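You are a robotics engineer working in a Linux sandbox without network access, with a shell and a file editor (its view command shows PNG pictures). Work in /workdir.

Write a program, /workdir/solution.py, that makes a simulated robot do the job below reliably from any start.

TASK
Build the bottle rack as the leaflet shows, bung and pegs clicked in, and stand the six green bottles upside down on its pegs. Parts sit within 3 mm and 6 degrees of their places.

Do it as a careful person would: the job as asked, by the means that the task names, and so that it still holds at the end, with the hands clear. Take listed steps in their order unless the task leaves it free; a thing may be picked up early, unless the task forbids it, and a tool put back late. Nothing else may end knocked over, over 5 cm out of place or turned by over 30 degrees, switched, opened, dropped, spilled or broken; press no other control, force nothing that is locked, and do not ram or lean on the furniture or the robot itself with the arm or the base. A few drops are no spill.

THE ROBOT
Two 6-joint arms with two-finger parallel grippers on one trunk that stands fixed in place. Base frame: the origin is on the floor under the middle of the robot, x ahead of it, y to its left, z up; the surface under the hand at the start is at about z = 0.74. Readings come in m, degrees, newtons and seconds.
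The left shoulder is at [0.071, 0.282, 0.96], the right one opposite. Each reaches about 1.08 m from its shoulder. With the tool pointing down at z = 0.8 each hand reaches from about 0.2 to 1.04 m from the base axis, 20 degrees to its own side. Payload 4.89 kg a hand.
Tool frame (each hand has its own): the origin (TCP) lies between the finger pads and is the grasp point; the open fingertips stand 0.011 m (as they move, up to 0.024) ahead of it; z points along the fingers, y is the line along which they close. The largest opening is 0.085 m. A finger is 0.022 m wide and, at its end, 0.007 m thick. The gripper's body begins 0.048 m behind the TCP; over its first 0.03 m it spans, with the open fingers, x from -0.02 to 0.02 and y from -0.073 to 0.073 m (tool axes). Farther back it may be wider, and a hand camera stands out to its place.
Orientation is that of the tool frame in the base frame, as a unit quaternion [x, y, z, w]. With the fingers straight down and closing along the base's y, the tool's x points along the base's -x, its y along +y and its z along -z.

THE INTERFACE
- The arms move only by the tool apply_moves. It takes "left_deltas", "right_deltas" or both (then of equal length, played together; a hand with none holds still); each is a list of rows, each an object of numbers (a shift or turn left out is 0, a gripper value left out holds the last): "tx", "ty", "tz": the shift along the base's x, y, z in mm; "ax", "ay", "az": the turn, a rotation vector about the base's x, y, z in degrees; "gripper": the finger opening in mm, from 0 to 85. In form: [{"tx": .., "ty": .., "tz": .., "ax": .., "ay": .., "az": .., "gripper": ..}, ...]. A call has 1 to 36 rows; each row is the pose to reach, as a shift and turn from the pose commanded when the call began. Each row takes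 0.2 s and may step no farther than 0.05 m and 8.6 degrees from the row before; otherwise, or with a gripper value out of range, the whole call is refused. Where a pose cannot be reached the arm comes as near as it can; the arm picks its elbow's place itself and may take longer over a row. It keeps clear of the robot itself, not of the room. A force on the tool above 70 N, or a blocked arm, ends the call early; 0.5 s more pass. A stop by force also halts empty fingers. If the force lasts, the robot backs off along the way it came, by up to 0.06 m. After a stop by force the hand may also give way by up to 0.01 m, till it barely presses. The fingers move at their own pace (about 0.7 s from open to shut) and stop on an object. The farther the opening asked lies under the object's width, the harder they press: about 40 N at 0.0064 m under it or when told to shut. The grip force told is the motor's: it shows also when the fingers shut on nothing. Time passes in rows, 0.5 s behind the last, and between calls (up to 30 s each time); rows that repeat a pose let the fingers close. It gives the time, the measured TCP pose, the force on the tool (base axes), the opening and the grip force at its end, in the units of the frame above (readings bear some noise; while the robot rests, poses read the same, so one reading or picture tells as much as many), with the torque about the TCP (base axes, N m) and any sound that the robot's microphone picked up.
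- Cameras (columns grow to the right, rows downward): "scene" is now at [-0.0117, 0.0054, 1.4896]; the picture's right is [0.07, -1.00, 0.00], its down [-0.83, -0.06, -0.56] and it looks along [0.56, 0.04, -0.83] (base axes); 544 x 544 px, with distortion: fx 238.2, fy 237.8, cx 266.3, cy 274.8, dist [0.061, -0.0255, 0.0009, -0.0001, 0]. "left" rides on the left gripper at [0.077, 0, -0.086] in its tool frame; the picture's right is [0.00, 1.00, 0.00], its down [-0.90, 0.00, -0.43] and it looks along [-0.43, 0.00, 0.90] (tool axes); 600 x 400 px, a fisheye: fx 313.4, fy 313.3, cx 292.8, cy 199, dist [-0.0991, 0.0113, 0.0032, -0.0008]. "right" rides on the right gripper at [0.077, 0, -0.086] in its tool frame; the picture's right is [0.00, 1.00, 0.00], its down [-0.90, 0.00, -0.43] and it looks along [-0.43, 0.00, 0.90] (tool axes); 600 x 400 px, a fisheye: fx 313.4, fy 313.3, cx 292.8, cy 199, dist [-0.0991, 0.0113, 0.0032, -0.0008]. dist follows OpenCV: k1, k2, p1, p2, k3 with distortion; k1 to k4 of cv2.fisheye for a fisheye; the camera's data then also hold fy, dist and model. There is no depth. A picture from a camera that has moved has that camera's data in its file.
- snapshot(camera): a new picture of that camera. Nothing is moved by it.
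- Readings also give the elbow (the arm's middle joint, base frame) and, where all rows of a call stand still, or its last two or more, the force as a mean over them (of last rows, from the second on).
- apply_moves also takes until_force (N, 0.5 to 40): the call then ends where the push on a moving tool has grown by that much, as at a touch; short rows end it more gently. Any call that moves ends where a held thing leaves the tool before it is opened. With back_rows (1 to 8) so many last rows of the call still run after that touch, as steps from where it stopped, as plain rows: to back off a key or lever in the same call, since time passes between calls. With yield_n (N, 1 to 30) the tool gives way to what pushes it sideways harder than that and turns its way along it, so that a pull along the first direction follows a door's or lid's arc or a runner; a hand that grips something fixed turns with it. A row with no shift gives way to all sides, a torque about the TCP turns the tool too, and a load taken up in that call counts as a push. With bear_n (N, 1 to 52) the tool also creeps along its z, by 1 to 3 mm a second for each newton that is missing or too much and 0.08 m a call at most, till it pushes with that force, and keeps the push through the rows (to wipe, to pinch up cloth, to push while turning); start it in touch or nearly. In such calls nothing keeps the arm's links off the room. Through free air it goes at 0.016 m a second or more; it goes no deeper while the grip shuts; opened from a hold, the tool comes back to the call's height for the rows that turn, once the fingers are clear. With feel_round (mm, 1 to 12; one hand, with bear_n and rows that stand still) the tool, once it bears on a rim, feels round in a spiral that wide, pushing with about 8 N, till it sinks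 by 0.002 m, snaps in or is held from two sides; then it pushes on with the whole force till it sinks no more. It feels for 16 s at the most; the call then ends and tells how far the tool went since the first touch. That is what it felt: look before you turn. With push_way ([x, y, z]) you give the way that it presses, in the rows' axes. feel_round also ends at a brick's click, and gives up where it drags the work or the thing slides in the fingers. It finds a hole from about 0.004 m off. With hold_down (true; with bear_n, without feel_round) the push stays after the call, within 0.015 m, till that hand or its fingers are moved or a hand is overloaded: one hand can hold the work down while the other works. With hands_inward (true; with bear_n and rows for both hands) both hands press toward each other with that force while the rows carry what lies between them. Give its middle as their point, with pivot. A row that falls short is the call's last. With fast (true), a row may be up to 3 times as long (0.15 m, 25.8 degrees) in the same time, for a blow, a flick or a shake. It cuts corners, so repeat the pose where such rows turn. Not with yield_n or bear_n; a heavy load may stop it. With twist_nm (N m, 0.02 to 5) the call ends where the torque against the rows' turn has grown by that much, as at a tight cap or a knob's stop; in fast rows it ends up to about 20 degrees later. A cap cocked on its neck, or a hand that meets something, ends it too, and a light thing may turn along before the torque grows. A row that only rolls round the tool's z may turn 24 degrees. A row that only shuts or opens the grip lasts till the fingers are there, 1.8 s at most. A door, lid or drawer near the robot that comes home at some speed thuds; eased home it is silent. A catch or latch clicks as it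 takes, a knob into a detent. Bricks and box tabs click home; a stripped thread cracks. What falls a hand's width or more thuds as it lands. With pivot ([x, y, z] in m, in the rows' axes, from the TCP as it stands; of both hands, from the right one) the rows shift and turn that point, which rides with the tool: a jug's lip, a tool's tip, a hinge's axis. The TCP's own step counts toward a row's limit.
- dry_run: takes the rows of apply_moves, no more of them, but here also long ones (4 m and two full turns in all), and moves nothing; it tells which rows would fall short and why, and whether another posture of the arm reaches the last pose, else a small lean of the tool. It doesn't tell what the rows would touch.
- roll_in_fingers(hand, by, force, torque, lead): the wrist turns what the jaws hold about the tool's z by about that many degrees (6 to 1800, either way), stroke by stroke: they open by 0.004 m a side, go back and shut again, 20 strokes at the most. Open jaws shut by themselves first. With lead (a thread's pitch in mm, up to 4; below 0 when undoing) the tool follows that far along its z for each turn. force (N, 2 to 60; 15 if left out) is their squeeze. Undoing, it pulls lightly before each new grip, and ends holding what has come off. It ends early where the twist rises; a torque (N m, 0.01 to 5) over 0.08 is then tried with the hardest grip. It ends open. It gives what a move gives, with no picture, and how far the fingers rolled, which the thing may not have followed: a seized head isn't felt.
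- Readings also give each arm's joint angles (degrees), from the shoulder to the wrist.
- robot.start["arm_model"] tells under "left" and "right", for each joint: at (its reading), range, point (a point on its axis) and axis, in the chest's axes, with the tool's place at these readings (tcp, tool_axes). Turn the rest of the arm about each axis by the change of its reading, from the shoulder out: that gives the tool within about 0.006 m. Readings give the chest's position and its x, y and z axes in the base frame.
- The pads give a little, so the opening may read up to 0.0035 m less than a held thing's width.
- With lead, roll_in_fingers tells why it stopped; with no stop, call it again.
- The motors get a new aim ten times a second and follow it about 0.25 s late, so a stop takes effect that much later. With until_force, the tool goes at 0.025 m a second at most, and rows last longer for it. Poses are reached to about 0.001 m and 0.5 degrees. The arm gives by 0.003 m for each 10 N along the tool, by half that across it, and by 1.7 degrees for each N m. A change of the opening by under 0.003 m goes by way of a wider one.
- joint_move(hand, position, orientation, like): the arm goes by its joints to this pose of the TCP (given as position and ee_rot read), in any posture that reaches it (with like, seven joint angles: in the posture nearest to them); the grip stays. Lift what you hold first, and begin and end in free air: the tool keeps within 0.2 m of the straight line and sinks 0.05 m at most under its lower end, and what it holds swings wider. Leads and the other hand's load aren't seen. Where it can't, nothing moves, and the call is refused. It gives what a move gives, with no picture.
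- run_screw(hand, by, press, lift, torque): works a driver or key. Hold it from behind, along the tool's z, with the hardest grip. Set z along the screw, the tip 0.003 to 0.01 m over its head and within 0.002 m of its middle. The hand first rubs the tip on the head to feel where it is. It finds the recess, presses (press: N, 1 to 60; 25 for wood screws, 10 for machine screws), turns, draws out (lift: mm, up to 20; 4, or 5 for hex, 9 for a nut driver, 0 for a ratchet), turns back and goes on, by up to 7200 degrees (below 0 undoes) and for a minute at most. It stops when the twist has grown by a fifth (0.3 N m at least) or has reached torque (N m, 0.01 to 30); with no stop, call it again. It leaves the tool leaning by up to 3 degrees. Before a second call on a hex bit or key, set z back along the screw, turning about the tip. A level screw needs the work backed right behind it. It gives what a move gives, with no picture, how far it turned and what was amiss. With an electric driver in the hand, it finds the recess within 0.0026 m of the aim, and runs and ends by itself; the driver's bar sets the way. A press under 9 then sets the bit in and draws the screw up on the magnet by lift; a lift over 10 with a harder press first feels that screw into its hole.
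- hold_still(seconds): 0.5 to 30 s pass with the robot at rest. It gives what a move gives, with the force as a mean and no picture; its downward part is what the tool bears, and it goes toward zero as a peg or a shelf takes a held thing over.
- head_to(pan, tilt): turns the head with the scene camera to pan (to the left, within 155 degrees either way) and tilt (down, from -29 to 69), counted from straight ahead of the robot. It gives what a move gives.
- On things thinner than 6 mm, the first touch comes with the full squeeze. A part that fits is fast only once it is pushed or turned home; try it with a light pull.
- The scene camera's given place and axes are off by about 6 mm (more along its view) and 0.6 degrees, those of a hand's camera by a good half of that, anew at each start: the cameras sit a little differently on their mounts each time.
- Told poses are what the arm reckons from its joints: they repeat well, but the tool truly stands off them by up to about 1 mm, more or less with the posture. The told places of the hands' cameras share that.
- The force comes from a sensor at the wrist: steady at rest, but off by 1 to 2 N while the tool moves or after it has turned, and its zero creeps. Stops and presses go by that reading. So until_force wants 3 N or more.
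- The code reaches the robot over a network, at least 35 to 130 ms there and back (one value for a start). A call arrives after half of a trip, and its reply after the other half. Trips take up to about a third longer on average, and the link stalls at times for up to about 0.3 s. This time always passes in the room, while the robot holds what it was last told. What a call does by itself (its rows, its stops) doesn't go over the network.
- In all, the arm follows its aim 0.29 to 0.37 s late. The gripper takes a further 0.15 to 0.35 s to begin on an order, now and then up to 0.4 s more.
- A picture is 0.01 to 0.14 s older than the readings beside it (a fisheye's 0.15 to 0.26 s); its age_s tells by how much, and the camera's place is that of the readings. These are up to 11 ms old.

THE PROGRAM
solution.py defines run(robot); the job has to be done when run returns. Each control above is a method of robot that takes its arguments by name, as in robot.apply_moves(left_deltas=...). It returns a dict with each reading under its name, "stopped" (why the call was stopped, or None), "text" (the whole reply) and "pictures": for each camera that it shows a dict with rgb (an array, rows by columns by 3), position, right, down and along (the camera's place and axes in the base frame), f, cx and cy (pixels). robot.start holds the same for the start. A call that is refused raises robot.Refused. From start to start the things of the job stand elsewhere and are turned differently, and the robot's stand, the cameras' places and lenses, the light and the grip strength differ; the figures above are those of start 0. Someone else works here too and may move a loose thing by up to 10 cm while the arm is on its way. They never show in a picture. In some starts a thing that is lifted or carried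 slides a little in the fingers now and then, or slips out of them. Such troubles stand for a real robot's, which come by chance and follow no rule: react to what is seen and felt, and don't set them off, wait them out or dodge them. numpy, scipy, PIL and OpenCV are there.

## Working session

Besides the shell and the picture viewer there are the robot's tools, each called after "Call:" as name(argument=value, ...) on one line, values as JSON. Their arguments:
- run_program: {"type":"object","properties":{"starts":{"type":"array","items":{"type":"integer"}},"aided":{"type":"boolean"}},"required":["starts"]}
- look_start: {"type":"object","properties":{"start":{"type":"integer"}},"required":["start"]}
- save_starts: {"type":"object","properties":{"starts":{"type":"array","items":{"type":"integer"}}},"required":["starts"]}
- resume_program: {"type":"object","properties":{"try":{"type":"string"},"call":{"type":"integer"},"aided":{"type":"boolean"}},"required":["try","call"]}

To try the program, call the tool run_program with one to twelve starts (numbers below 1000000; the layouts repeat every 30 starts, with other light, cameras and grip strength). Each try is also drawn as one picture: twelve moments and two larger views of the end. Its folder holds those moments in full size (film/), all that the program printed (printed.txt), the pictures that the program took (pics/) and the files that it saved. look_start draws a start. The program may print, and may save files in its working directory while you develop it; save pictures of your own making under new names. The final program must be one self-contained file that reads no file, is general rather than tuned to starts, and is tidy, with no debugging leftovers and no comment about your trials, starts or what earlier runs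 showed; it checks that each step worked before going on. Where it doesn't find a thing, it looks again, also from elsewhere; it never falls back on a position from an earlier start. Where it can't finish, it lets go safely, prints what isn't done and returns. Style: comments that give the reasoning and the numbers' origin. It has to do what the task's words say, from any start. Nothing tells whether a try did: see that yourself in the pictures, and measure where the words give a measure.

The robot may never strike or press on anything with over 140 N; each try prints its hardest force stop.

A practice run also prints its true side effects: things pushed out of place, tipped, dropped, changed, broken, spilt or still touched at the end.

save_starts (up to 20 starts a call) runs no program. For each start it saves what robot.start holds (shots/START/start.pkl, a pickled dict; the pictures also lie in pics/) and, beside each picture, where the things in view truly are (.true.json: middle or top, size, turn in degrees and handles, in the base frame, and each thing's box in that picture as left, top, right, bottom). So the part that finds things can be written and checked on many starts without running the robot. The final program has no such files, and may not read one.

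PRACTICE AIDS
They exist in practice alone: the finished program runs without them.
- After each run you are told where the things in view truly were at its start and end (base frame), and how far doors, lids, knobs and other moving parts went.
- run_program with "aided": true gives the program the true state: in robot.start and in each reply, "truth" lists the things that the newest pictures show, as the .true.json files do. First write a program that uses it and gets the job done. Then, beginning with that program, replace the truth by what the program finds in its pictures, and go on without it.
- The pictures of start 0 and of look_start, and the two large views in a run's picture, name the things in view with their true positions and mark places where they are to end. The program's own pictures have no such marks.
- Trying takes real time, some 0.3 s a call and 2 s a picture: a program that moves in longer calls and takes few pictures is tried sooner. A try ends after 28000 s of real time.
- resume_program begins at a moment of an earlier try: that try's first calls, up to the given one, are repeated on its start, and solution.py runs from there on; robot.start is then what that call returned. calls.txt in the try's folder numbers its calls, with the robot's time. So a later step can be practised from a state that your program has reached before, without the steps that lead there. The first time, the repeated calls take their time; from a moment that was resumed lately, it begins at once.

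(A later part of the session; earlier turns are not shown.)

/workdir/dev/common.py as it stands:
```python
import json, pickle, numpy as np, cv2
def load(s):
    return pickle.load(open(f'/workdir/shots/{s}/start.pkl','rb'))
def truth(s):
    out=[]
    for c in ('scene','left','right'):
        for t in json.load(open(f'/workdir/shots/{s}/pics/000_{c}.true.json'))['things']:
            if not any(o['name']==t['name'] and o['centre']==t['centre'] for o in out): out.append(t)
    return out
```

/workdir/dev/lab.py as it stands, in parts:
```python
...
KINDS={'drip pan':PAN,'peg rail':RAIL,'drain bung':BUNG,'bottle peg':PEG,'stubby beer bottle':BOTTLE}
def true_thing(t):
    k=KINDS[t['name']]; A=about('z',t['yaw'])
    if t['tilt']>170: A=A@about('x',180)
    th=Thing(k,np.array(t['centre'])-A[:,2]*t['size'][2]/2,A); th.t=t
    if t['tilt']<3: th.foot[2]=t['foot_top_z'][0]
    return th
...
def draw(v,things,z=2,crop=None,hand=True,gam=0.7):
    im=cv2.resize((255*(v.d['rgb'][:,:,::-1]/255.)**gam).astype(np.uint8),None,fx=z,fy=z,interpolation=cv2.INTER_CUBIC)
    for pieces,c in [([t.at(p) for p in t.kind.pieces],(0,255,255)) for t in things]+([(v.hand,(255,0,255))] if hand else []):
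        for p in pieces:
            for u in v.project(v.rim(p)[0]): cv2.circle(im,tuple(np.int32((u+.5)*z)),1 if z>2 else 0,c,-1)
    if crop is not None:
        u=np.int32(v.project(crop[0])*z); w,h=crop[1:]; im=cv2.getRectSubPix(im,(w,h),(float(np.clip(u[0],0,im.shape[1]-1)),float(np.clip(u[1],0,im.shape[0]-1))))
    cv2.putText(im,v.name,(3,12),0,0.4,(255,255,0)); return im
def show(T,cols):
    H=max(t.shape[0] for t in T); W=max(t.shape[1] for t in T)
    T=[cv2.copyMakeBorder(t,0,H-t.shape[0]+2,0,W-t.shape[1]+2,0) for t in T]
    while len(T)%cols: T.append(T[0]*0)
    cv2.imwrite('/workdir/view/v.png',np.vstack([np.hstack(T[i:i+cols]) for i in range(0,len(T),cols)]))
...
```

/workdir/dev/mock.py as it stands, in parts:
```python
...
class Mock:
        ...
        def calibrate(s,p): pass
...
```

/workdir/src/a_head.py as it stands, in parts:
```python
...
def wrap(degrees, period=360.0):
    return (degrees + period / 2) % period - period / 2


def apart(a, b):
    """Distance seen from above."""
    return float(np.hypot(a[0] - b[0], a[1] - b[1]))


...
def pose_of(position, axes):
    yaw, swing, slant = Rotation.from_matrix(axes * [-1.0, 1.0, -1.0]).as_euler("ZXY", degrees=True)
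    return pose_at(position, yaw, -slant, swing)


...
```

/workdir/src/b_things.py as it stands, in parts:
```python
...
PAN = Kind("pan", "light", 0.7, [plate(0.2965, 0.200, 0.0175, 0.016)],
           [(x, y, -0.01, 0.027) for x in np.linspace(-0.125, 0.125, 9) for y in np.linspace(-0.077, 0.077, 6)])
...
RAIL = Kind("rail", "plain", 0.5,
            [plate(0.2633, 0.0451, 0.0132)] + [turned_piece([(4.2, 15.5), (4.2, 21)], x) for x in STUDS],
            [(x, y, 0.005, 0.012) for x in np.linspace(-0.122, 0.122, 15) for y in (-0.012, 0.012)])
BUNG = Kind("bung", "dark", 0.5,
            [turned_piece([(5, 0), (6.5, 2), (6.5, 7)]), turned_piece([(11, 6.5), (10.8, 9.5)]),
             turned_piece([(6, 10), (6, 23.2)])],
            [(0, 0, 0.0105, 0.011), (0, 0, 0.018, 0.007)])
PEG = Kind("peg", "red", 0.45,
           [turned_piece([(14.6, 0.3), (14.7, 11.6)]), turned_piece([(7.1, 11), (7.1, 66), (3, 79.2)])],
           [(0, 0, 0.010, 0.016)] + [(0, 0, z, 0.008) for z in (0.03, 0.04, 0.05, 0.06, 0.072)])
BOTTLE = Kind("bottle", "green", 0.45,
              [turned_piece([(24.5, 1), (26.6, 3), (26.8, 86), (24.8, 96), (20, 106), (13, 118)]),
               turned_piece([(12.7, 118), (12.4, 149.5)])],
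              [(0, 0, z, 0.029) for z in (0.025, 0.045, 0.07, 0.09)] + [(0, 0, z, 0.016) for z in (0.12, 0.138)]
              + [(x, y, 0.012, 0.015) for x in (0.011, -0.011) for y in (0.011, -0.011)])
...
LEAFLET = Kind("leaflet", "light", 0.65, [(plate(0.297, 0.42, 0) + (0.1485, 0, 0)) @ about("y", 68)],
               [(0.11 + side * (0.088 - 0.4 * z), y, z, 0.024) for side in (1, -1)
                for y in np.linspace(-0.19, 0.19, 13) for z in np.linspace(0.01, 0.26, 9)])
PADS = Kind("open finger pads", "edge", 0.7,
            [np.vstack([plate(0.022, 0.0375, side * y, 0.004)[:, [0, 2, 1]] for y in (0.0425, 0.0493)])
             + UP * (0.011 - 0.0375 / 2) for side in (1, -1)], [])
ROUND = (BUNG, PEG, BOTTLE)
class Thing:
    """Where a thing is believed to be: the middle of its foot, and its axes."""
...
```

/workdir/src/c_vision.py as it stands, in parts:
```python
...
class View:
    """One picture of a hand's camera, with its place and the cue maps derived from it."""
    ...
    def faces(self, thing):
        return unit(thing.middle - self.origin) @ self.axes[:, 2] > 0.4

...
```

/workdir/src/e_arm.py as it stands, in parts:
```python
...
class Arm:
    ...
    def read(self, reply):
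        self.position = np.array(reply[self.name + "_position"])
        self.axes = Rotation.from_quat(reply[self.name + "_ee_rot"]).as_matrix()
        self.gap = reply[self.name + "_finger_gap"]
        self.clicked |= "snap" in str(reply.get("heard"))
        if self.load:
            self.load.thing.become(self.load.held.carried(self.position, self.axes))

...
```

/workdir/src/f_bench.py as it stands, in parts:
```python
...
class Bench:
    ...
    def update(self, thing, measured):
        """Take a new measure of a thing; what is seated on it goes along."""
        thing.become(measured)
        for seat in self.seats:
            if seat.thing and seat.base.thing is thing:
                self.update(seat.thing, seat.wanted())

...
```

View /workdir/runs/016_start10/film.png

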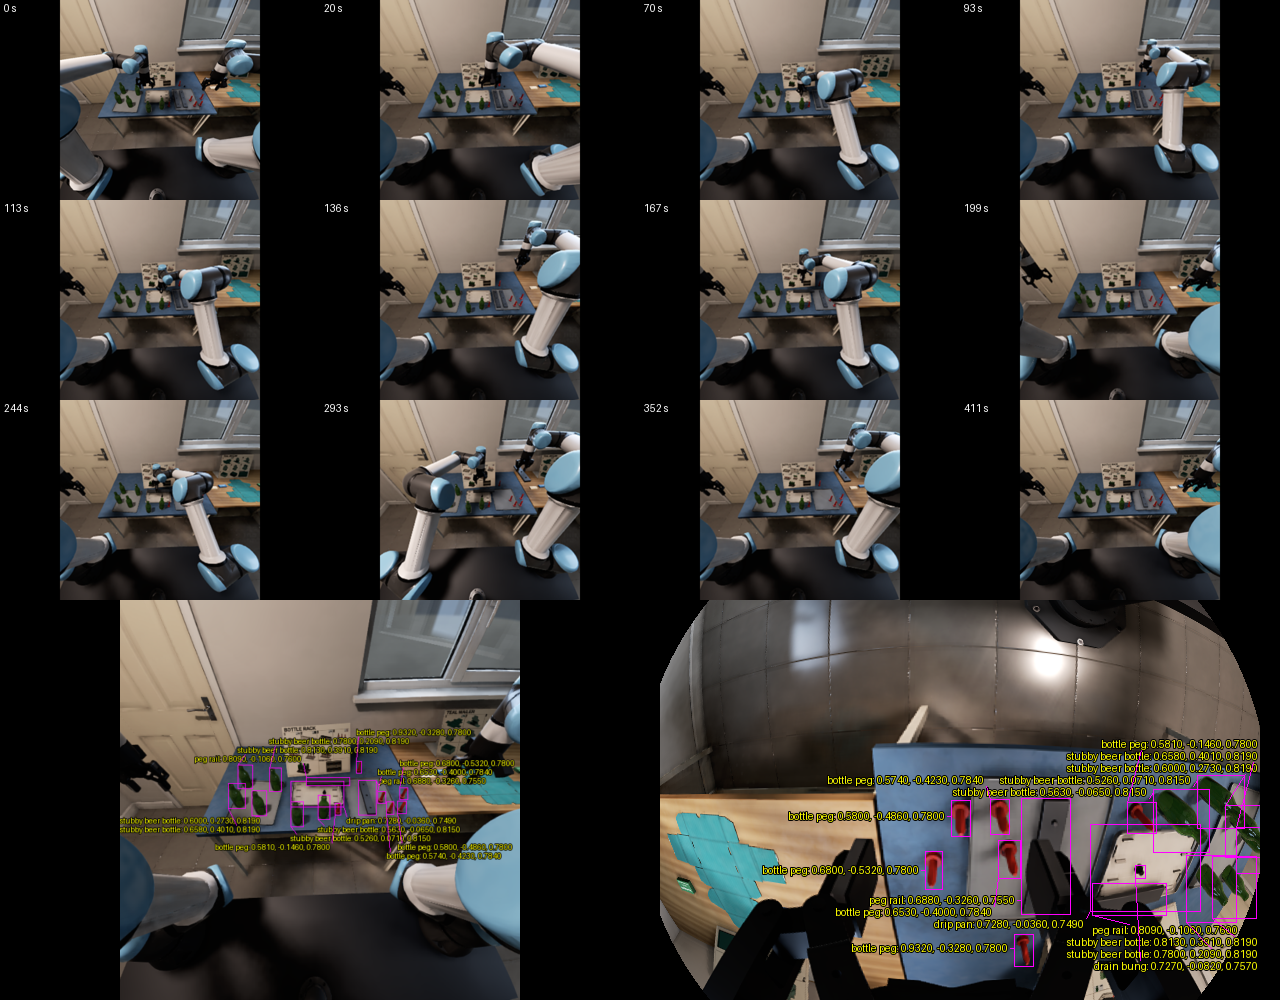

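```bash
cd /workdir; tail -12 /tmp/mem.txt; pkill -f mem.txt; pkill -f 'seq 200'; grep -c OK /tmp/m2.txt; grep -E "FAIL|BAD|CRASH" /tmp/m2.txt | cut -c1-160 | head -40; ls runs/016_start10 | head
```

```text
agent     3464  0.0  0.1   5392  4208 ?        S    04:18   0:00 sh -c for i in $(seq 200); do date; free -m | head -2 | tail -1; ps aux --sort=-rss |
agent     4086  0.0  0.0   7696  3380 ?        S    04:38   0:00 cut -c1-150
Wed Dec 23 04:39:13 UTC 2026
Mem:            3984         437        3307          13         464        3547
USER       PID %CPU %MEM    VSZ   RSS TTY      STAT START   TIME COMMAND
root         1  0.3  0.3  68044 15408 ?        S<Ll 01:43   0:38 /process_api --firecracker-init --addr 0.0.0.0:2024 --max-ws-buffer-size 32768 --bloc
agent      444  0.0  0.1   6080  5124 ?        Ss   01:43   0:00 bash /dev/fd/3
agent     4209  0.0  0.1   7112  4232 ?        R    04:39   0:00 ps aux --sort=-rss
agent     3464  0.0  0.1   5392  4208 ?        S    04:18   0:00 sh -c for i in $(seq 200); do date; free -m | head -2 | tail -1; ps aux --sort=-rss |
agent     4211  0.0  0.0   7696  3380 ?        S    04:39   0:00 cut -c1-150
agent     4210  0.0  0.0   7696  3324 ?        S    04:39   0:00 head -8
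22
1 1 FAIL bad 0 time 408 calls 230 pics 64 cpu 8 minroom 0.0146 rail 28
6 1 FAIL bad 0 time 410 calls 225 pics 63 cpu 9 minroom 0.0122 rail 28
9 1 FAIL bad 1 time 547 calls 310 pics 81 cpu 13 minroom 0.0148 rail 28
      47 BAD took a seated rail
13 1 FAIL bad 0 time 423 calls 238 pics 67 cpu 8 minroom 0.0138 rail 28
14 1 FAIL bad 0 time 681 calls 346 pics 81 cpu 28 minroom 0.0147 rail 28
18 1 FAIL bad 0 time 752 calls 391 pics 92 cpu 18 minroom 0.0144 rail 28
20 1 FAIL bad 0 time 366 calls 201 pics 60 cpu 9 minroom 0.0145 rail 28
24 1 FAIL bad 0 time 825 calls 418 pics 96 cpu 18 minroom 0.0029 peg 289
calls.txt
film
film.png
log.pkl
pics
printed.txt
solution.py
```

```bash
cd /workdir && cat > dev/log.py <<'EOF'
"""log.py run [a b]: belief against truth;  helpers: entries(run), view_at(L,n), truth_at(L,n), belief_at(L,n)"""
exec(open('/workdir/dev/lab.py').read())
import warnings; warnings.filterwarnings('ignore')
NAMED={k.name:k for k in(PAN,RAIL,BUNG,PEG,BOTTLE,LEAFLET)}
def entries(run):
    L=[]; f=open(f'/workdir/runs/{run}/log.pkl','rb')
    while True:
        try: L.append(pickle.load(f))
        except EOFError: return L
def belief_at(L,n): return [Thing(NAMED[k],f,a) for k,f,a in L[min(n,len(L)-1)]['belief']]
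def truth_at(L,n): return [true_thing(t) for t in L[n]['reply'].get('truth',[]) if t['name'] in KINDS]
def view_at(L,n):
    r=L[n]['reply']; h=L[n]['kw']['camera']; d=dict(r['pictures'][h]); d['rgb']=cv2.imdecode(d['png'],1)
    m=next(L[k]['reply'] for k in range(n-1,-1,-1) if h+'_position' in L[k]['reply'])
    v=View(d,np.array(m[h+'_position']),Rotation.from_quat(m[h+'_ee_rot']).as_matrix(),m[h+'_finger_gap']); v.d=d; v.name=str(n); v.side=h
    v.calibrate(Thing(PADS,*L[-1]['pads'][h][:2])); return v
def pics(L,ns,cols=2,z=1,which='belief',crop=None):
    show([draw(view_at(L,n),[t for t in (belief_at(L,n+1) if which=='belief' else truth_at(L,n) if which=='truth' else []) if view_at(L,n).faces(t)],z,hand=False,crop=crop) for n in ns],cols)
def story(L,a=0,b=10000,brief=False):
    last={}
    for e in L[max(a,1):b+1]:
        r=e['reply']; n=e['n']; kw=e['kw']; h='left' if 'left_deltas' in kw or kw.get('camera')=='left' else 'right'
        s='%d %s'%(n,'/'.join(x for x in e['stack'] if x not in('build','advance','play','move','recover')))
        if h+'_position' in r: s+=' %s %s g%.0f F%s'%(h[0],' '.join('%.0f'%x for x in pose_of(r[h+'_position'],Rotation.from_quat(r[h+'_ee_rot']).as_matrix())*[1e3,1e3,1e3,1,1,1]),r[h+'_finger_gap']*1e3,np.round(r[h+'_wrist_force']).astype(int))
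        if r.get('stopped'): s+=' STOP '+r['stopped'][:40]
        if r.get('heard'): s+=' HEARD '+str(r['heard'])
        o=''
        if e['call']=='snapshot':
            B=belief_at(L,n+1)
            for t in truth_at(L,n):
                c=[x for x in B if x.kind is t.kind]
                if not c: continue
                x=min(c,key=lambda x:np.linalg.norm(x.middle-t.t['centre'])); d=(x.middle-t.t['centre'])*1000; dy=wrap(x.yaw-t.yaw,180) if t.kind not in ROUND else 0
                if np.hypot(*d[:2])>5 or abs(d[2])>5 or abs(dy)>2 or abs(x.tilt-t.t['tilt'])>3:
                    o+='\n        %s true %s yaw %d tilt %d | err %s dyaw %.1f tilt %.0f'%(t.kind.name,t.t['centre'],t.yaw,t.t['tilt'],d.round().astype(int),dy,x.tilt)
        if o==last: o=' (same)' if o else ''
        elif e['call']=='snapshot': last=o
        if not brief or (o and o!=' (same)') or 'STOP' in s and 'lower' not in s: print(s+o)
if __name__=='__main__':
    story(entries(sys.argv[1]),*map(int,sys.argv[2:]))
EOF
python dev/log.py 016_start10 14 126 | grep -v "survey/travel\|inspect/travel\|make_way\|(same)"
```

```text
14 survey/look
15 fetch/approach/travel r 898 -394 816 20 -0 -0 g40 F[1 0 0]
16 fetch/approach/look
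17 fetch/lower r 897 -390 777 20 -0 -0 g40 F[0 0 0]
18 fetch/grip/fingers r 897 -390 777 20 -0 -0 g13 F[0 0 0]
19 fetch/lift r 897 -391 817 20 -0 -0 g13 F[ 0  0 -1]
20 click_in/approach/travel r 730 -71 832 19 -0 0 g13 F[0 0 0]
21 click_in/approach/look
        bung true [0.731, -0.07, 0.807] yaw 76 tilt 0 | err [ 1  0 -4] dyaw 0.0 tilt 5
22 click_in/move_exactly r 730 -69 799 18 -5 -0 g13 F[0 0 0]
23 click_in r 734 -68 784 18 -4 -0 g13 F[ 5  2 14]
24 click_in/lift r 731 -69 806 19 -6 -0 g13 F[ 0  1 -4]
25 set_down/approach/travel r 895 -394 814 20 -6 -0 g13 F[0 0 0]
26 set_down/approach/look
        pan true [0.728, -0.036, 0.749] yaw -91 tilt 0 | err [ 3 13  0] dyaw -0.3 tilt 0
        bung true [0.893, -0.395, 0.79] yaw 78 tilt 11 | err [ 1  0 -3] dyaw 0.0 tilt 1
27 set_down/lower r 898 -393 776 20 -5 0 g13 F[0 0 0] STOP stopped in row 9 (right hand): the force
28 set_down/release/fingers r 898 -393 776 20 -5 -0 g31 F[0 0 0]
29 set_down/lift r 899 -393 836 19 -5 -0 g31 F[ 0  0 -1]
30  r 899 -393 836 19 -5 -0 g31 F[ 0  0 -1]
31 release/fingers r 899 -393 836 19 -5 -0 g46 F[ 0  0 -1]
33 inspect/look
        pan true [0.728, -0.036, 0.749] yaw -91 tilt 0 | err [ 3 13  0] dyaw -0.3 tilt 0
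38 fetch/approach/travel r 893 -395 817 10 -0 0 g40 F[-1  0  0]
40 fetch/lower r 895 -394 777 10 -0 0 g40 F[0 0 0]
41 fetch/grip/fingers r 894 -394 777 10 0 -0 g13 F[0 0 0]
42 fetch/lift r 894 -394 816 10 0 -0 g13 F[ 0  0 -1]
43 click_in/approach/travel r 730 -70 833 9 1 0 g13 F[ 0 -1  0]
44 click_in/approach/look
        pan true [0.728, -0.036, 0.749] yaw -91 tilt 0 | err [ 3 13  0] dyaw -0.3 tilt 0
        bung true [0.732, -0.069, 0.808] yaw 77 tilt 0 | err [ 1  0 -4] dyaw 0.0 tilt 5
45  r 730 -70 833 9 1 -0 g13 F[0 0 0]
48 inspect/look
        pan true [0.728, -0.036, 0.749] yaw -91 tilt 0 | err [ 3 13  0] dyaw -0.3 tilt 0
        bung true [0.733, -0.4, 1.084] yaw 68 tilt 0 | err [ 1  0 -3] dyaw 0.0 tilt 5
52 inspect/look
        bung true [0.733, -0.4, 1.084] yaw 68 tilt 0 | err [ 1  0 -3] dyaw 0.0 tilt 5
54 click_in/approach/travel r 725 -82 835 8 -4 -0 g13 F[0 0 0]
55 click_in/approach/look
        bung true [0.724, -0.082, 0.81] yaw 76 tilt 5 | err [ 1  0 -3] dyaw 0.0 tilt 0
56 click_in/move_exactly r 726 -83 798 9 -4 0 g13 F[0 0 0]
57 click_in/move_exactly r 726 -83 798 8 -4 0 g13 F[0 0 0]
58 click_in r 727 -82 779 8 -4 0 g13 F[-2 -2 19] HEARD snap
59 click_in/let_go_in/release/fingers r 726 -83 770 8 -4 -0 g35 F[0 0 0]
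60 click_in/let_go_in/lift r 726 -83 820 8 -4 0 g35 F[ 0  0 -1]
61 fetch/approach/travel r 683 -248 822 0 -0 0 g54 F[-1  0  0]
62 fetch/approach/look
63 fetch/lower r 684 -248 772 -1 0 -0 g54 F[0 0 0]
64 fetch/grip/fingers r 685 -248 772 -1 0 -0 g46 F[0 0 0]
65 fetch/lift r 685 -248 822 -1 0 -0 g46 F[ 0  0 -1]
66 lay_rail/approach/travel r 760 -78 948 70 0 -0 g2 F[ 3 -1 -2] STOP stopped in row 15 (right hand): the held HEARD thud
67  r 760 -80 948 70 0 -0 g0 F[ 4 -1 -3]
68 release/fingers r 760 -80 948 73 0 -0 g15 F[ 4 -1 -3]
70 inspect/look
        rail true [0.806, -0.106, 0.76] yaw 89 tilt 180 | err [-123 -217   -6] dyaw -89.1 tilt 0
74 inspect/look
        rail true [0.806, -0.106, 0.76] yaw 89 tilt 180 | err [-124 -218   -6] dyaw -89.2 tilt 0
90 inspect/survey/look
        rail true [0.806, -0.106, 0.76] yaw 89 tilt 180 | err [-122 -219   -6] dyaw -89.4 tilt 0
91 fetch/approach/travel r 704 -325 822 -1 -0 -0 g54 F[0 0 0]
92 fetch/approach/look
        rail true [0.806, -0.106, 0.76] yaw 89 tilt 180 | err [-123 -218   -6] dyaw -89.3 tilt 0
93 fetch/lower r 704 -325 772 -0 0 -0 g54 F[0 0 0]
94 fetch/grip/fingers r 704 -325 772 -0 0 -0 g46 F[0 0 0]
95 fetch/lift r 704 -324 822 -0 0 -0 g46 F[ 0  0 -2]
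96 lay_rail/approach/travel r 780 -17 812 89 0 0 g46 F[ 4 -2 -4]
97 lay_rail/approach/look
        rail true [0.806, -0.106, 0.76] yaw 89 tilt 180 | err [-28  69  33] dyaw -0.4 tilt 2
98 lay_rail/move_exactly r 784 -21 796 89 1 -2 g46 F[1 0 6]
99 lay_rail/move_exactly r 784 -21 792 88 0 -2 g46 F[ 1 -1  6]
100 lay_rail/lower r 783 -22 791 88 0 -2 g47 F[-2  0  1] STOP stopped in row 3 (right hand): the force
101  r 784 -22 792 88 0 -1 g47 F[0 0 0]
104 inspect/look
        rail true [0.809, -0.106, 0.76] yaw 92 tilt 180 | err [-100 -293  330] dyaw 88.1 tilt 2
        rail true [0.711, -0.4, 1.096] yaw 0 tilt 6 | err [-2  1 -6] dyaw 0.1 tilt 2
108 inspect/look
        pan true [0.728, -0.036, 0.749] yaw -91 tilt 0 | err [-48 316   0] dyaw 85.4 tilt 0
        rail true [0.809, -0.106, 0.76] yaw 92 tilt 180 | err [-100 -293  330] dyaw 88.1 tilt 2
        rail true [0.711, -0.4, 1.096] yaw 0 tilt 6 | err [-2  1 -6] dyaw 0.1 tilt 2
        bung true [0.727, -0.082, 0.757] yaw 77 tilt 0 | err [ -1 358   0] dyaw 0.0 tilt 0
110  r 729 -400 1109 0 0 -0 g47 F[-4  2  2]
113 inspect/look
        pan true [0.728, -0.036, 0.749] yaw -91 tilt 0 | err [-48 316   0] dyaw 85.4 tilt 0
        rail true [0.809, -0.106, 0.76] yaw 92 tilt 180 | err [-149 -292  330] dyaw 87.7 tilt 2
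        rail true [0.662, -0.399, 1.097] yaw 0 tilt 6 | err [-2  1 -7] dyaw -0.3 tilt 2
        bung true [0.727, -0.082, 0.757] yaw 77 tilt 0 | err [ -1 358   0] dyaw 0.0 tilt 0
117 inspect/look
        pan true [0.728, -0.036, 0.749] yaw -91 tilt 0 | err [-48 316   0] dyaw 85.4 tilt 0
        rail true [0.809, -0.106, 0.76] yaw 92 tilt 180 | err [-149 -292  330] dyaw 87.7 tilt 2
        rail true [0.662, -0.399, 1.097] yaw 0 tilt 6 | err [-2  1 -7] dyaw -0.3 tilt 2
        bung true [0.727, -0.082, 0.757] yaw 77 tilt 0 | err [ -1 357   0] dyaw 0.0 tilt 0
119  r 681 -400 1110 -0 0 0 g47 F[-4  1  1]
125 inspect/look
        rail true [0.809, -0.106, 0.76] yaw 92 tilt 180 | err [-149 -292  330] dyaw 87.7 tilt 2
        rail true [0.662, -0.399, 1.097] yaw 0 tilt 6 | err [-2  1 -7] dyaw -0.3 tilt 2
        bung true [0.727, -0.082, 0.757] yaw 77 tilt 0 | err [ -1 357   0] dyaw 0.0 tilt 0
126  r 680 -400 1110 -0 0 0 g46 F[-4  1  2]
```

```bash
cd /workdir && cat > dev/moves.py <<'EOF'
"""unexplained movements of things in aided runs"""
exec(open('/workdir/dev/log.py').read().split("if __name__")[0])
from scipy.optimize import linear_sum_assignment
import common
for run in sys.argv[1:]:
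    L=entries(run); T=[dict(t) for t in common.truth(int(run.split('start')[1])%30)]; touched=set(); print(run)
    for e in L:
        r=e['reply']
        for h,i in e['loads'].items():
            b=belief_at(L,e['n'])[i]
            if not any(k==h for k,_ in touched) or 'lift' in e['stack'] and 'fetch' in e['stack']:
                touched.add((h,min((j for j,t in enumerate(T) if KINDS[t['name']] is b.kind),key=lambda j:apart(T[j]['centre'],b.middle))))
        if e['call'] not in('snapshot','start'): continue
        for name in KINDS:
            old=[j for j,t in enumerate(T) if t['name']==name]; new=[t for t in r['truth'] if t['name']==name]
            if not new: continue
            C=np.array([[np.linalg.norm(np.array(T[a]['centre'])-b['centre'])**0.5 for b in new] for a in old])
            for i,j in zip(*linear_sum_assignment(C)):
                t=T[old[i]]; d=np.array(new[j]['centre'])-t['centre']
                B=[x for k in(0,1) for x in belief_at(L,e['n']-k) if x.kind is KINDS[name]]
                if np.linalg.norm(d)>0.004 and min([np.linalg.norm(x.middle-new[j]['centre']) for x in B]+[1])>0.008 and not any(k==old[i] for _,k in touched):
                    print('  ',e['n'],'/'.join(e['stack'][2:]),name,t['centre'],'by',(d*1000).round(),'yaw',t['yaw'],new[j]['yaw'],'tilt',new[j]['tilt'])
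                t.update(new[j])
EOF
python dev/moves.py 016_start{0,3,7,10,13,25}; for r in 0 3 7 13 25; do echo == $r; python - <<EOF
exec(open('/workdir/dev/log.py').read().split("if __name__")[0])
story(entries('016_start$r'),brief=True)
EOF
done 2>&1 | cut -c1-140 | head -120
```

```text
016_start0
016_start3
016_start7
016_start10
   26 set_down/approach/look drip pan [0.732, -0.024, 0.749] by [ -4. -12.   0.] yaw -91.0 -91.0 tilt 0
016_start13
016_start25
== 0
== 3
201 stand_on_peg/approach/look
        bottle true [0.685, 0.004, 0.939] yaw -106 tilt 179 | err [ 3  1 -6] dyaw 0.0 tilt 178
227 stand_on_peg/approach/look
        bottle true [0.681, -0.088, 0.939] yaw -180 tilt 179 | err [ 2  2 -6] dyaw 0.0 tilt 178
254 stand_on_peg/approach/look
        bottle true [0.674, -0.18, 0.939] yaw -36 tilt 179 | err [ 2  2 -6] dyaw 0.0 tilt 178
281 stand_on_peg/approach/look
        bottle true [0.583, 0.012, 0.939] yaw -66 tilt 179 | err [ 2  1 -6] dyaw 0.0 tilt 178
308 stand_on_peg/approach/look
        bottle true [0.576, -0.081, 0.94] yaw 33 tilt 179 | err [ 3  3 -7] dyaw 0.0 tilt 179
333 stand_on_peg/approach/look
        bottle true [0.571, -0.171, 0.938] yaw -89 tilt 179 | err [ 3  2 -6] dyaw 0.0 tilt 178
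== 7
135 click_in/approach/travel r 599 -258 926 7 24 -0 g0 F[ 0  0 -1] STOP stopped in row 8 (right hand): the held  HEARD thud
139 inspect/look
        peg true [0.625, -0.392, 0.751] yaw -73 tilt 98 | err [141 389  47] dyaw 0.0 tilt 0
== 13
314 stand_on_peg/approach/look
        bottle true [0.538, -0.061, 0.936] yaw 37 tilt 179 | err [ 2  1 -7] dyaw 0.0 tilt 179
== 25
```

```bash
cd /workdir && python dev/log.py 016_start7 130 162 | grep -v "survey/travel\|inspect/travel\|make_way\|(same)"; python dev/log.py 016_start25 30 66 | grep -v "survey/travel\|inspect/travel\|make_way\|(same)"; python - <<'EOF'
exec(open('/workdir/dev/log.py').read().split("if __name__")[0])
L=entries('016_start10'); pics(L,[21,55,70,72],2,1)
print(L[21]['reply']['truth'][0]); print(L[23]['reply']['text'][-400:])
EOF
```

```text
130 fetch/approach/travel r 558 -413 865 -0 25 0 g40 F[ 0 -1  0]
131 fetch/approach/look
132 fetch/lower r 558 -412 801 -0 25 0 g40 F[0 1 0]
133 fetch/grip/fingers r 558 -412 801 -0 25 0 g15 F[-1  1  0]
134 fetch/lift r 558 -412 865 -0 25 0 g15 F[ 0  0 -1]
135 click_in/approach/travel r 599 -258 926 7 24 -0 g0 F[ 0  0 -1] STOP stopped in row 8 (right hand): the held  HEARD thud
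136  r 598 -260 926 7 25 -0 g0 F[-1  0 -1]
137 release/fingers r 598 -260 926 6 25 -0 g15 F[ 0  0 -1]
139 inspect/look
        peg true [0.625, -0.392, 0.751] yaw -73 tilt 98 | err [141 389  47] dyaw 0.0 tilt 0
143 inspect/look
144 fetch/approach/travel r 635 -391 816 9 -48 -0 g36 F[ 3  0 -1]
145 fetch/approach/look
146 fetch/lower r 634 -391 769 10 -48 0 g36 F[ 0 -1  1] STOP stopped in row 11 (right hand): the forc
147 fetch/lower r 634 -391 769 10 -48 0 g36 F[0 0 0] STOP stopped in row 2 (right hand): the force
148 fetch/grip/fingers r 634 -391 769 10 -48 0 g15 F[1 1 0]
149 fetch/lift r 633 -391 820 10 -48 0 g15 F[ 1  0 -1]
150 set_down/approach/travel r 636 -343 829 0 50 -0 g15 F[-4  0  1]
151 set_down/approach/look
152 set_down/lower r 637 -343 790 0 49 -0 g15 F[0 0 0] STOP stopped in row 10 (right hand): the forc
153 set_down/lower r 637 -343 790 0 49 -0 g15 F[0 0 0] STOP stopped in row 2 (right hand): the force
154 set_down/release/fingers r 636 -343 790 0 49 -0 g33 F[0 0 0]
155 set_down/lift r 636 -343 850 0 49 -0 g33 F[ 0  0 -1]
156 fetch/approach/travel r 656 -343 869 -0 25 -0 g40 F[ 2  0 -1]
157 fetch/approach/look
158 fetch/lower r 657 -344 805 -0 25 0 g40 F[0 0 1]
159 fetch/grip/fingers r 657 -344 805 -0 25 0 g15 F[0 0 1]
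160 fetch/lift r 657 -343 870 -0 25 0 g15 F[0 0 0]
161 click_in/approach/travel r 662 -16 870 17 25 0 g15 F[0 0 0]
162 click_in/approach/look
30 fetch/lift r 686 -194 822 4 0 0 g46 F[ 0  0 -1]
31 lay_rail/approach/travel r 753 38 811 84 -0 0 g46 F[ 5 -2  1]
32 lay_rail/approach/look
33 lay_rail/move_exactly r 753 38 790 84 -0 1 g46 F[ 5 -2  1]
34 lay_rail/move_exactly r 754 39 790 84 -0 2 g46 F[ 5 -2  1]
35 lay_rail/lower r 754 39 775 84 -0 1 g46 F[-1  0  0] STOP stopped in row 5 (right hand): the force
36 lay_rail/lower r 754 39 772 84 0 1 g46 F[-2  2  4]
37 lay_rail/release/fingers r 754 38 772 84 0 1 g56 F[0 0 0]
38 lay_rail/lift r 754 38 810 84 -0 2 g56 F[0 0 0]
40 lay_rail/inspect/look
42 lay_rail/inspect/look
44 lay_rail/inspect/look
45  r 711 -34 978 96 -0 0 g85 F[0 0 0]
47 inspect/look
49 inspect/look
51 inspect/look
52 fetch/approach/travel r 660 -268 822 2 -0 0 g54 F[-5  2 -2]
53 fetch/approach/look
54 fetch/lower r 662 -266 772 2 -0 -0 g54 F[0 0 0]
55 fetch/grip/fingers r 662 -266 772 2 -0 -0 g46 F[0 0 0]
56 fetch/lift r 662 -266 822 2 -0 -0 g46 F[ 0  0 -1]
57 lay_rail/approach/travel r 649 47 812 84 -0 -1 g46 F[ 5 -2  1]
58 lay_rail/approach/look
59 lay_rail/move_exactly r 649 48 786 84 -1 1 g46 F[ 5 -2  2]
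60 lay_rail/move_exactly r 650 48 787 84 -1 1 g46 F[ 5 -1  1]
61 lay_rail/lower r 650 49 776 84 -1 1 g46 F[0 3 0] STOP stopped in row 5 (right hand): the force
62 lay_rail/lower r 650 49 776 84 -1 1 g46 F[0 1 0] STOP stopped in row 3 (right hand): the force
63 lay_rail/release/fingers r 650 49 776 84 -1 1 g56 F[0 0 0]
64 lay_rail/lift r 650 48 816 84 -1 2 g56 F[0 0 0]
66 lay_rail/inspect/look
{'name': 'drip pan', 'centre': [0.732, -0.024, 0.749], 'size': [0.296, 0.2, 0.018], 'yaw': -91.0, 'tilt': 0, 'foot_top_z': [0.74, 0.758]}
0.85]
right_ft_torque: [0.0, -0.13, 0.03]
right_finger_gap: 0.0127
right_grip_force: 20.4
right_joint angles: [17.5, 50.5, 0.0, 69.8, 116.2, 90.3, -0.7]
right_elbow: [0.3711, -0.315, 1.23]
right joints allow a turn about the tool's z of: [170.0, -170.0]
chest position: [-0.0002, 0.0001, 0.96]
chest axes: [[1.0, 0.0, 0.0002], [0.0, 1.0, -0.0001], [-0.0002, 0.0001, 1.0]]
head pan, tilt: [-1.8, 48.8]
```

View /workdir/view/v.png

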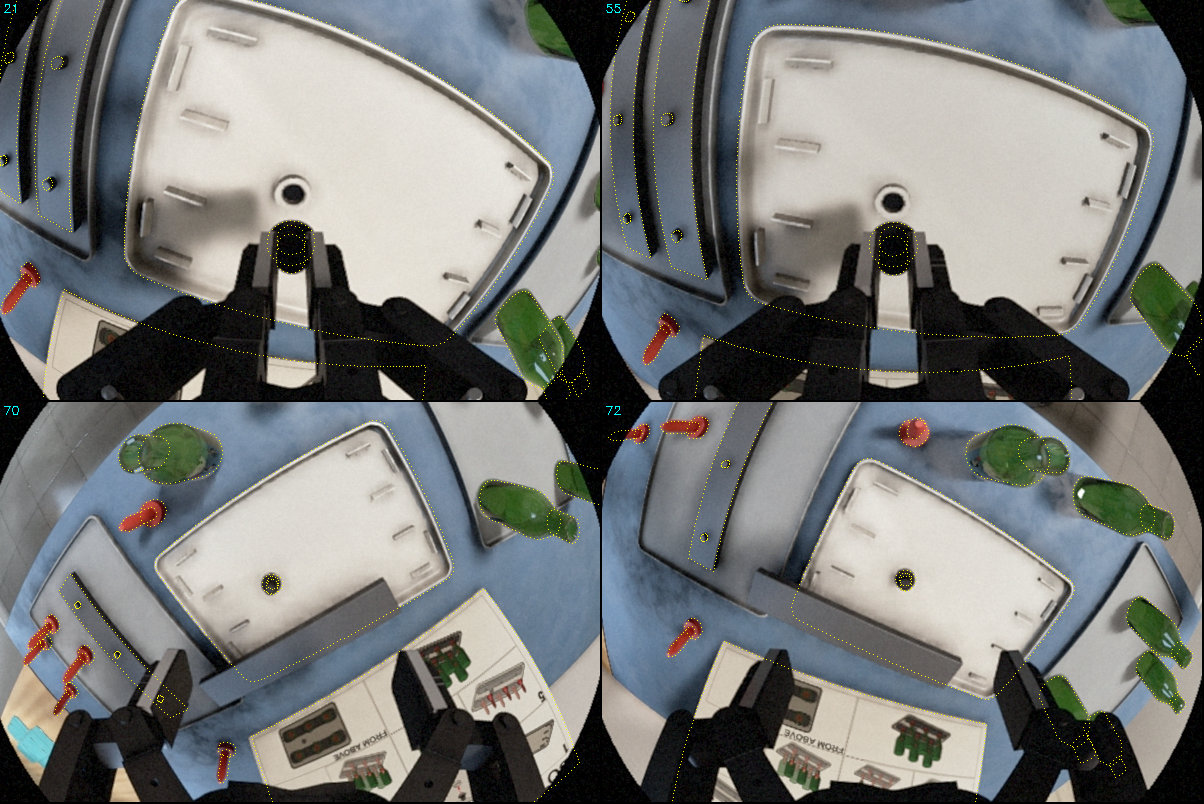

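```bash
cd /workdir && awk '/FAIL/{p=1} /OK /{p=0} p' /tmp/m2.txt | cut -c1-130 | grep -v "let go\|Not done"; python - <<'EOF'
exec(open('/workdir/dev/log.py').read().split("if __name__")[0])
for r in (0,3,7,10,13,25):
    L=entries('016_start%d'%r); B=belief_at(L,16); lf=[t for t in B if t.kind is LEAFLET]; p=[t for t in B if t.kind is PAN][0]
    print(r,[(t.foot,round(t.yaw)) for t in lf],p.foot,'grip',max(e['reply'].get('right_grip_force',0) for e in L),{h:(np.round(v[0]*1000,1),round(v[2],2)) for h,v in L[-1]['pads'].items()})
EOF
```

```text
1 1 FAIL bad 0 time 408 calls 230 pics 64 cpu 8 minroom 0.0146 rail 28
      155 EVENT slip peg drop 0.031 -> [ 0.74 -0.04  0.76] tilt 98 yaw 178
      155 >> Setback: the right hand's load slipped out.
      179 >> Setback: no peg that fits is within sight and reach.
      187 >> Setback: no peg that fits is within sight and reach.
      194 >> Setback: no peg that fits is within sight and reach.
      201 >> Setback: no peg that fits is within sight and reach.
      208 >> Setback: no peg that fits is within sight and reach.
      215 >> Setback: no peg that fits is within sight and reach.
      222 >> Setback: no peg that fits is within sight and reach.
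      229 >> Setback: no peg that fits is within sight and reach.
6 1 FAIL bad 0 time 410 calls 225 pics 63 cpu 9 minroom 0.0122 rail 28
      144 EVENT slip peg drop 0.013 -> [0.59 0.2  0.76] tilt 98 yaw 57
      144 >> Setback: the right hand's load slipped out.
      174 >> Setback: no peg that fits is within sight and reach.
      182 >> Setback: no peg that fits is within sight and reach.
      189 >> Setback: no peg that fits is within sight and reach.
      196 >> Setback: no peg that fits is within sight and reach.
      203 >> Setback: no peg that fits is within sight and reach.
      210 >> Setback: no peg that fits is within sight and reach.
      217 >> Setback: no peg that fits is within sight and reach.
      224 >> Setback: no peg that fits is within sight and reach.
9 1 FAIL bad 1 time 547 calls 310 pics 81 cpu 13 minroom 0.0148 rail 28
      47 BAD took a seated rail
      47 off-centre grasp rail -19.0
      60 >> Setback: a rail has not gone down between its ribs.
      92 >> Setback: a rail is not where it was seen.
      105 press missed
      110 press missed
      115 press missed
      131 press missed
      136 press missed
      141 press missed
      143 EVENT slip peg drop 0.090 -> [ 0.47 -0.07  0.76] tilt 98 yaw 66
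      143 >> Setback: the right hand's load slipped out.
      168 EVENT slip peg drop 0.154 -> [0.43 0.11 0.76] tilt 98 yaw 90
      168 >> Setback: the right hand's load slipped out.
      185 press missed
      190 press missed
      195 press missed
      211 press missed
      216 press missed
      221 press missed
      237 press missed
      242 press missed
      247 press missed
      263 press missed
      268 press missed
      273 press missed
      280 >> Setback: no peg that fits is within sight and reach.
      288 >> Setback: no peg that fits is within sight and reach.
      295 >> Setback: no peg that fits is within sight and reach.
      302 >> Setback: no peg that fits is within sight and reach.
      309 >> Setback: no peg that fits is within sight and reach.
13 1 FAIL bad 0 time 423 calls 238 pics 67 cpu 8 minroom 0.0138 rail 28
      30 EVENT slip rail drop 0.050 -> [ 0.54 -0.3   0.75] tilt 0 yaw 0
      30 >> Setback: the right hand's load slipped out.
      87 EVENT slip peg drop 0.013 -> [ 0.59 -0.05  0.76] tilt 98 yaw -90
      87 >> Setback: the right hand's load slipped out.
      187 >> Setback: no peg that fits is within sight and reach.
      195 >> Setback: no peg that fits is within sight and reach.
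      202 >> Setback: no peg that fits is within sight and reach.
      209 >> Setback: no peg that fits is within sight and reach.
      216 >> Setback: no peg that fits is within sight and reach.
      223 >> Setback: no peg that fits is within sight and reach.
      230 >> Setback: no peg that fits is within sight and reach.
      237 >> Setback: no peg that fits is within sight and reach.
14 1 FAIL bad 0 time 681 calls 346 pics 81 cpu 28 minroom 0.0147 rail 28
      185 EVENT slip bottle drop 0.210 -> [0.52 0.19 0.77] tilt 90 yaw 45
      185 >> Setback: the left hand's load slipped out.
      293 >> Setback: no bottle that fits is within sight and reach.
      302 >> Setback: no bottle that fits is within sight and reach.
      310 >> Setback: no bottle that fits is within sight and reach.
      317 >> Setback: no bottle that fits is within sight and reach.
      324 >> Setback: no bottle that fits is within sight and reach.
      331 >> Setback: no bottle that fits is within sight and reach.
      338 >> Setback: no bottle that fits is within sight and reach.
      345 >> Setback: no bottle that fits is within sight and reach.
18 1 FAIL bad 0 time 752 calls 391 pics 92 cpu 18 minroom 0.0144 rail 28
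      86 press missed
      91 press missed
      96 press missed
      101 press missed
      106 press missed
      107 >> Setback: a peg does not go into its seat.
      117 EVENT slip peg drop 0.040 -> [ 0.56 -0.08  0.76] tilt 98 yaw 96
      117 >> Setback: the right hand's load slipped out.
      230 EVENT slip bottle drop 0.202 -> [0.52 0.17 0.77] tilt 90 yaw -140
      230 >> Setback: the left hand's load slipped out.
      338 >> Setback: no bottle that fits is within sight and reach.
      347 >> Setback: no bottle that fits is within sight and reach.
      355 >> Setback: no bottle that fits is within sight and reach.
      362 >> Setback: no bottle that fits is within sight and reach.
      369 >> Setback: no bottle that fits is within sight and reach.
      376 >> Setback: no bottle that fits is within sight and reach.
      383 >> Setback: no bottle that fits is within sight and reach.
      390 >> Setback: no bottle that fits is within sight and reach.
20 1 FAIL bad 0 time 366 calls 201 pics 60 cpu 9 minroom 0.0145 rail 28
      69 EVENT slip peg drop 0.031 -> [0.74 0.1  0.76] tilt 98 yaw 77
      69 >> Setback: the right hand's load slipped out.
      131 EVENT slip peg drop 0.026 -> [ 0.77 -0.58  0.78] tilt 0 yaw 53
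      131 >> Setback: the right hand's load slipped out.
      150 >> Setback: no peg that fits is within sight and reach.
      158 >> Setback: no peg that fits is within sight and reach.
      165 >> Setback: no peg that fits is within sight and reach.
      172 >> Setback: no peg that fits is within sight and reach.
      179 >> Setback: no peg that fits is within sight and reach.
      186 >> Setback: no peg that fits is within sight and reach.
      193 >> Setback: no peg that fits is within sight and reach.
      200 >> Setback: no peg that fits is within sight and reach.
24 1 FAIL bad 0 time 825 calls 418 pics 96 cpu 18 minroom 0.0029 peg 289
      75 press missed
      80 press missed
      85 press missed
      90 press missed
      91 >> Setback: a peg does not go into its seat.
      277 EVENT slip bottle drop 0.214 -> [0.61 0.15 0.79] tilt 90 yaw -56
      277 >> Setback: the left hand's load slipped out.
      330 EVENT slip bottle drop 0.225 -> [0.52 0.08 0.77] tilt 90 yaw 14
      330 >> Setback: the left hand's load slipped out.
      365 >> Setback: no bottle that fits is within sight and reach.
      374 >> Setback: no bottle that fits is within sight and reach.
      382 >> Setback: no bottle that fits is within sight and reach.
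      389 >> Setback: no bottle that fits is within sight and reach.
      396 >> Setback: no bottle that fits is within sight and reach.
      403 >> Setback: no bottle that fits is within sight and reach.
      410 >> Setback: no bottle that fits is within sight and reach.
      417 >> Setback: no bottle that fits is within sight and reach.
0 [(array([0.97, 0.1 , 0.74]), 7)] [0.73 0.1  0.74] grip 40.2 {'left': (array([-2.7, -1.1, -2.6]), 1.0), 'right': (array([-1.3, -1.5,  1.1]), 0.98)}
3 [(array([ 0.82, -0.02,  0.74]), 3)] [ 0.63 -0.08  0.74] grip 32.4 {'left': (array([-2.3, -0.1,  2.5]), 0.98), 'right': (array([-0.2,  1.1,  0.4]), 0.98)}
7 [(array([0.91, 0.03, 0.74]), 0)] [0.7  0.08 0.74] grip 44.6 {'left': (array([-2.4, -3.9,  5.2]), 0.91), 'right': (array([ 1.1, -1. ,  2.3]), 0.98)}
10 [(array([ 0.91, -0.06,  0.74]), 6)] [ 0.73 -0.02  0.74] grip 21.4 {'left': (array([-2.1, -0.5,  3.3]), 0.98), 'right': (array([ 1.2, -0.9,  0.4]), 0.98)}
13 [(array([ 0.76, -0.06,  0.74]), -5)] [ 0.59 -0.07  0.74] grip 40.6 {'left': (array([-3.9,  0.3,  1. ]), 0.98), 'right': (array([ 1.3, -3.2, -1.2]), 0.98)}
25 [(array([0.92, 0.06, 0.74]), 10)] [0.7  0.04 0.74] grip 22.6 {'left': (array([-0.4,  0.9,  0.3]), 0.97), 'right': (array([ 3.7,  0.1, -2.9]), 0.98)}
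```

```bash
cd /workdir && cat > dev/stats.py <<'EOF'
"""heights and forces at presses and landings"""
exec(open('/workdir/dev/log.py').read().split("if __name__")[0])
for run in sys.argv[1:]:
    L=entries(run); P=[];Bt=[];R=[];H=[]
    for e in L[1:-1]:
        n=e['n']; r=e['reply']; st=e['stack']
        if 'move_exactly' in st: above=np.array(r['right_position'])
        if st[-2:]==['click_in','play']:
            d=(np.array(r['right_position'])-above)*1000; P.append('%.0f%s(%.0f)'%(d[2]+13,'*' if r.get('heard') else '',np.hypot(*d[:2])))
        if 'stand_on_peg' in st and 'lower' in st and 'lower' not in L[n+1]['stack']:
            k=sum('lower' in L[n-i]['stack'] for i in range(4)); Bt.append('%.0f/%d'%((r['right_position'][2]-above[2])*1000-76,k))
        if 'lay_rail' in st and 'lower' in st and 'lower' not in L[n+1]['stack']: R.append('%.0f'%((r['right_position'][2]-above[2])*1000-17))
        if e['call']=='snapshot' and e['loads'].get('right') is not None and 'truth' in r:
            x=belief_at(L,n+1)[e['loads']['right']]; T=[t for t in truth_at(L,n) if t.kind is x.kind]
            t=min(T,key=lambda t:np.linalg.norm(t.middle-x.middle)); H.append((x.kind.name,*((x.middle-t.t['centre'])*1000),x.tilt-t.t['tilt']))
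    print(run,'press',*P); print('    rail',*R,'bottle',*Bt)
    for k in('rail','peg','bottle'):
        A=np.array([h[1:] for h in H if h[0]==k])
        if len(A): print('    held',k,'min',A.min(0).round(1),'max',A.max(0).round(1))
EOF
python dev/stats.py 016_start{0,3,7,13,25}
```

```text
016_start0 press 0*(1) -0(1) -0*(0) 1*(0) 1*(0) -0*(1) 1(1) -0*(1) 1*(0)
    rail -33 -33 bottle -153/2 -154/2 -154/2 -154/2 -154/2 -155/2
    held rail min [ 1.7 -3.  -3.   0.8] max [ 2.7  0.7 -0.3  2.2]
    held peg min [ 0.8 -0.6 -1.1 -0.1] max [1.3 0.1 0.3 0.7]
    held bottle min [-0.4 -1.3 -2.9 -1.8] max [ 1.7  0.6 -1.3 -0.3]
016_start3 press -0*(1) 0(0) -0*(1) 0(0) 0(0) -0*(1) -1(1) -1*(0) -0(1) -1*(0) 0*(1) 0*(0)
    rail -35 -31 bottle -158/2 -158/2 -159/2 -158/2 -158/2 -158/2
    held rail min [ 1.  -2.5 -2.7  1. ] max [ 1.1 -1.4 -1.5  1.2]
    held peg min [-0.2 -0.7 -0.7 -0.9] max [0.8 0.4 0.  0.7]
    held bottle min [ 1.7  0.8 -6.7 -1.1] max [ 3.1  2.6 -6.  -0.5]
016_start7 press 1*(0) 0(0) -0(0) -0*(0) 0*(1) -1*(1) 0*(1) 0*(1) -0*(2)
    rail -31 -31 bottle -154/2 -155/2 -155/2 -154/2 -155/2 -155/2
    held rail min [ 0.8 -0.4  0.3  0. ] max [ 1.1 -0.3  1.8  1.6]
    held peg min [-0.4 -0.8 -1.1 -1.9] max [ 1.1  0.1 -0.2  1. ]
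    held bottle min [ 0.1 -0.5 -3.5 -0.9] max [ 1.   0.6 -1.8 -0.3]
016_start13 press -1*(0) -0(0) 0(1) -0*(1) -2(1) -2(1) -0(1) -0*(1) -0*(1) -0(1) -1(0) -0*(0) -1(0) -0*(1) -1*(1)
    rail -32 -33 bottle -155/2 -155/2 -156/2 -155/2 -159/2 -155/2
    held rail min [ 0.1 -0.2 -2.  -1.1] max [0.6 0.3 0.9 0.4]
    held peg min [-0.3 -1.  -2.7 -2.5] max [ 3.5  0.7 -0.4  0.5]
    held bottle min [ 0.3 -0.6 -6.6 -1. ] max [ 1.6  1.1 -2.7 -0. ]
016_start25 press -0*(0) 0(0) 1(1) 0*(1) 0(0) 0*(1) -0*(0) -0(1) 1*(1) 1*(1) 1*(0)
    rail -34 -28 bottle -153/2 -154/2 -146/2 -154/2 -153/2 -154/2
    held rail min [ 2.4  0.6 -2.   1.3] max [2.4 2.4 1.5 2.1]
    held peg min [-0.9 -0.7 -0.3 -0.6] max [0.9 0.4 0.7 0.8]
    held bottle min [-1.6 -1.4 -2.5 -1.9] max [ 0.8  0.5 -1.1 -0.1]
```

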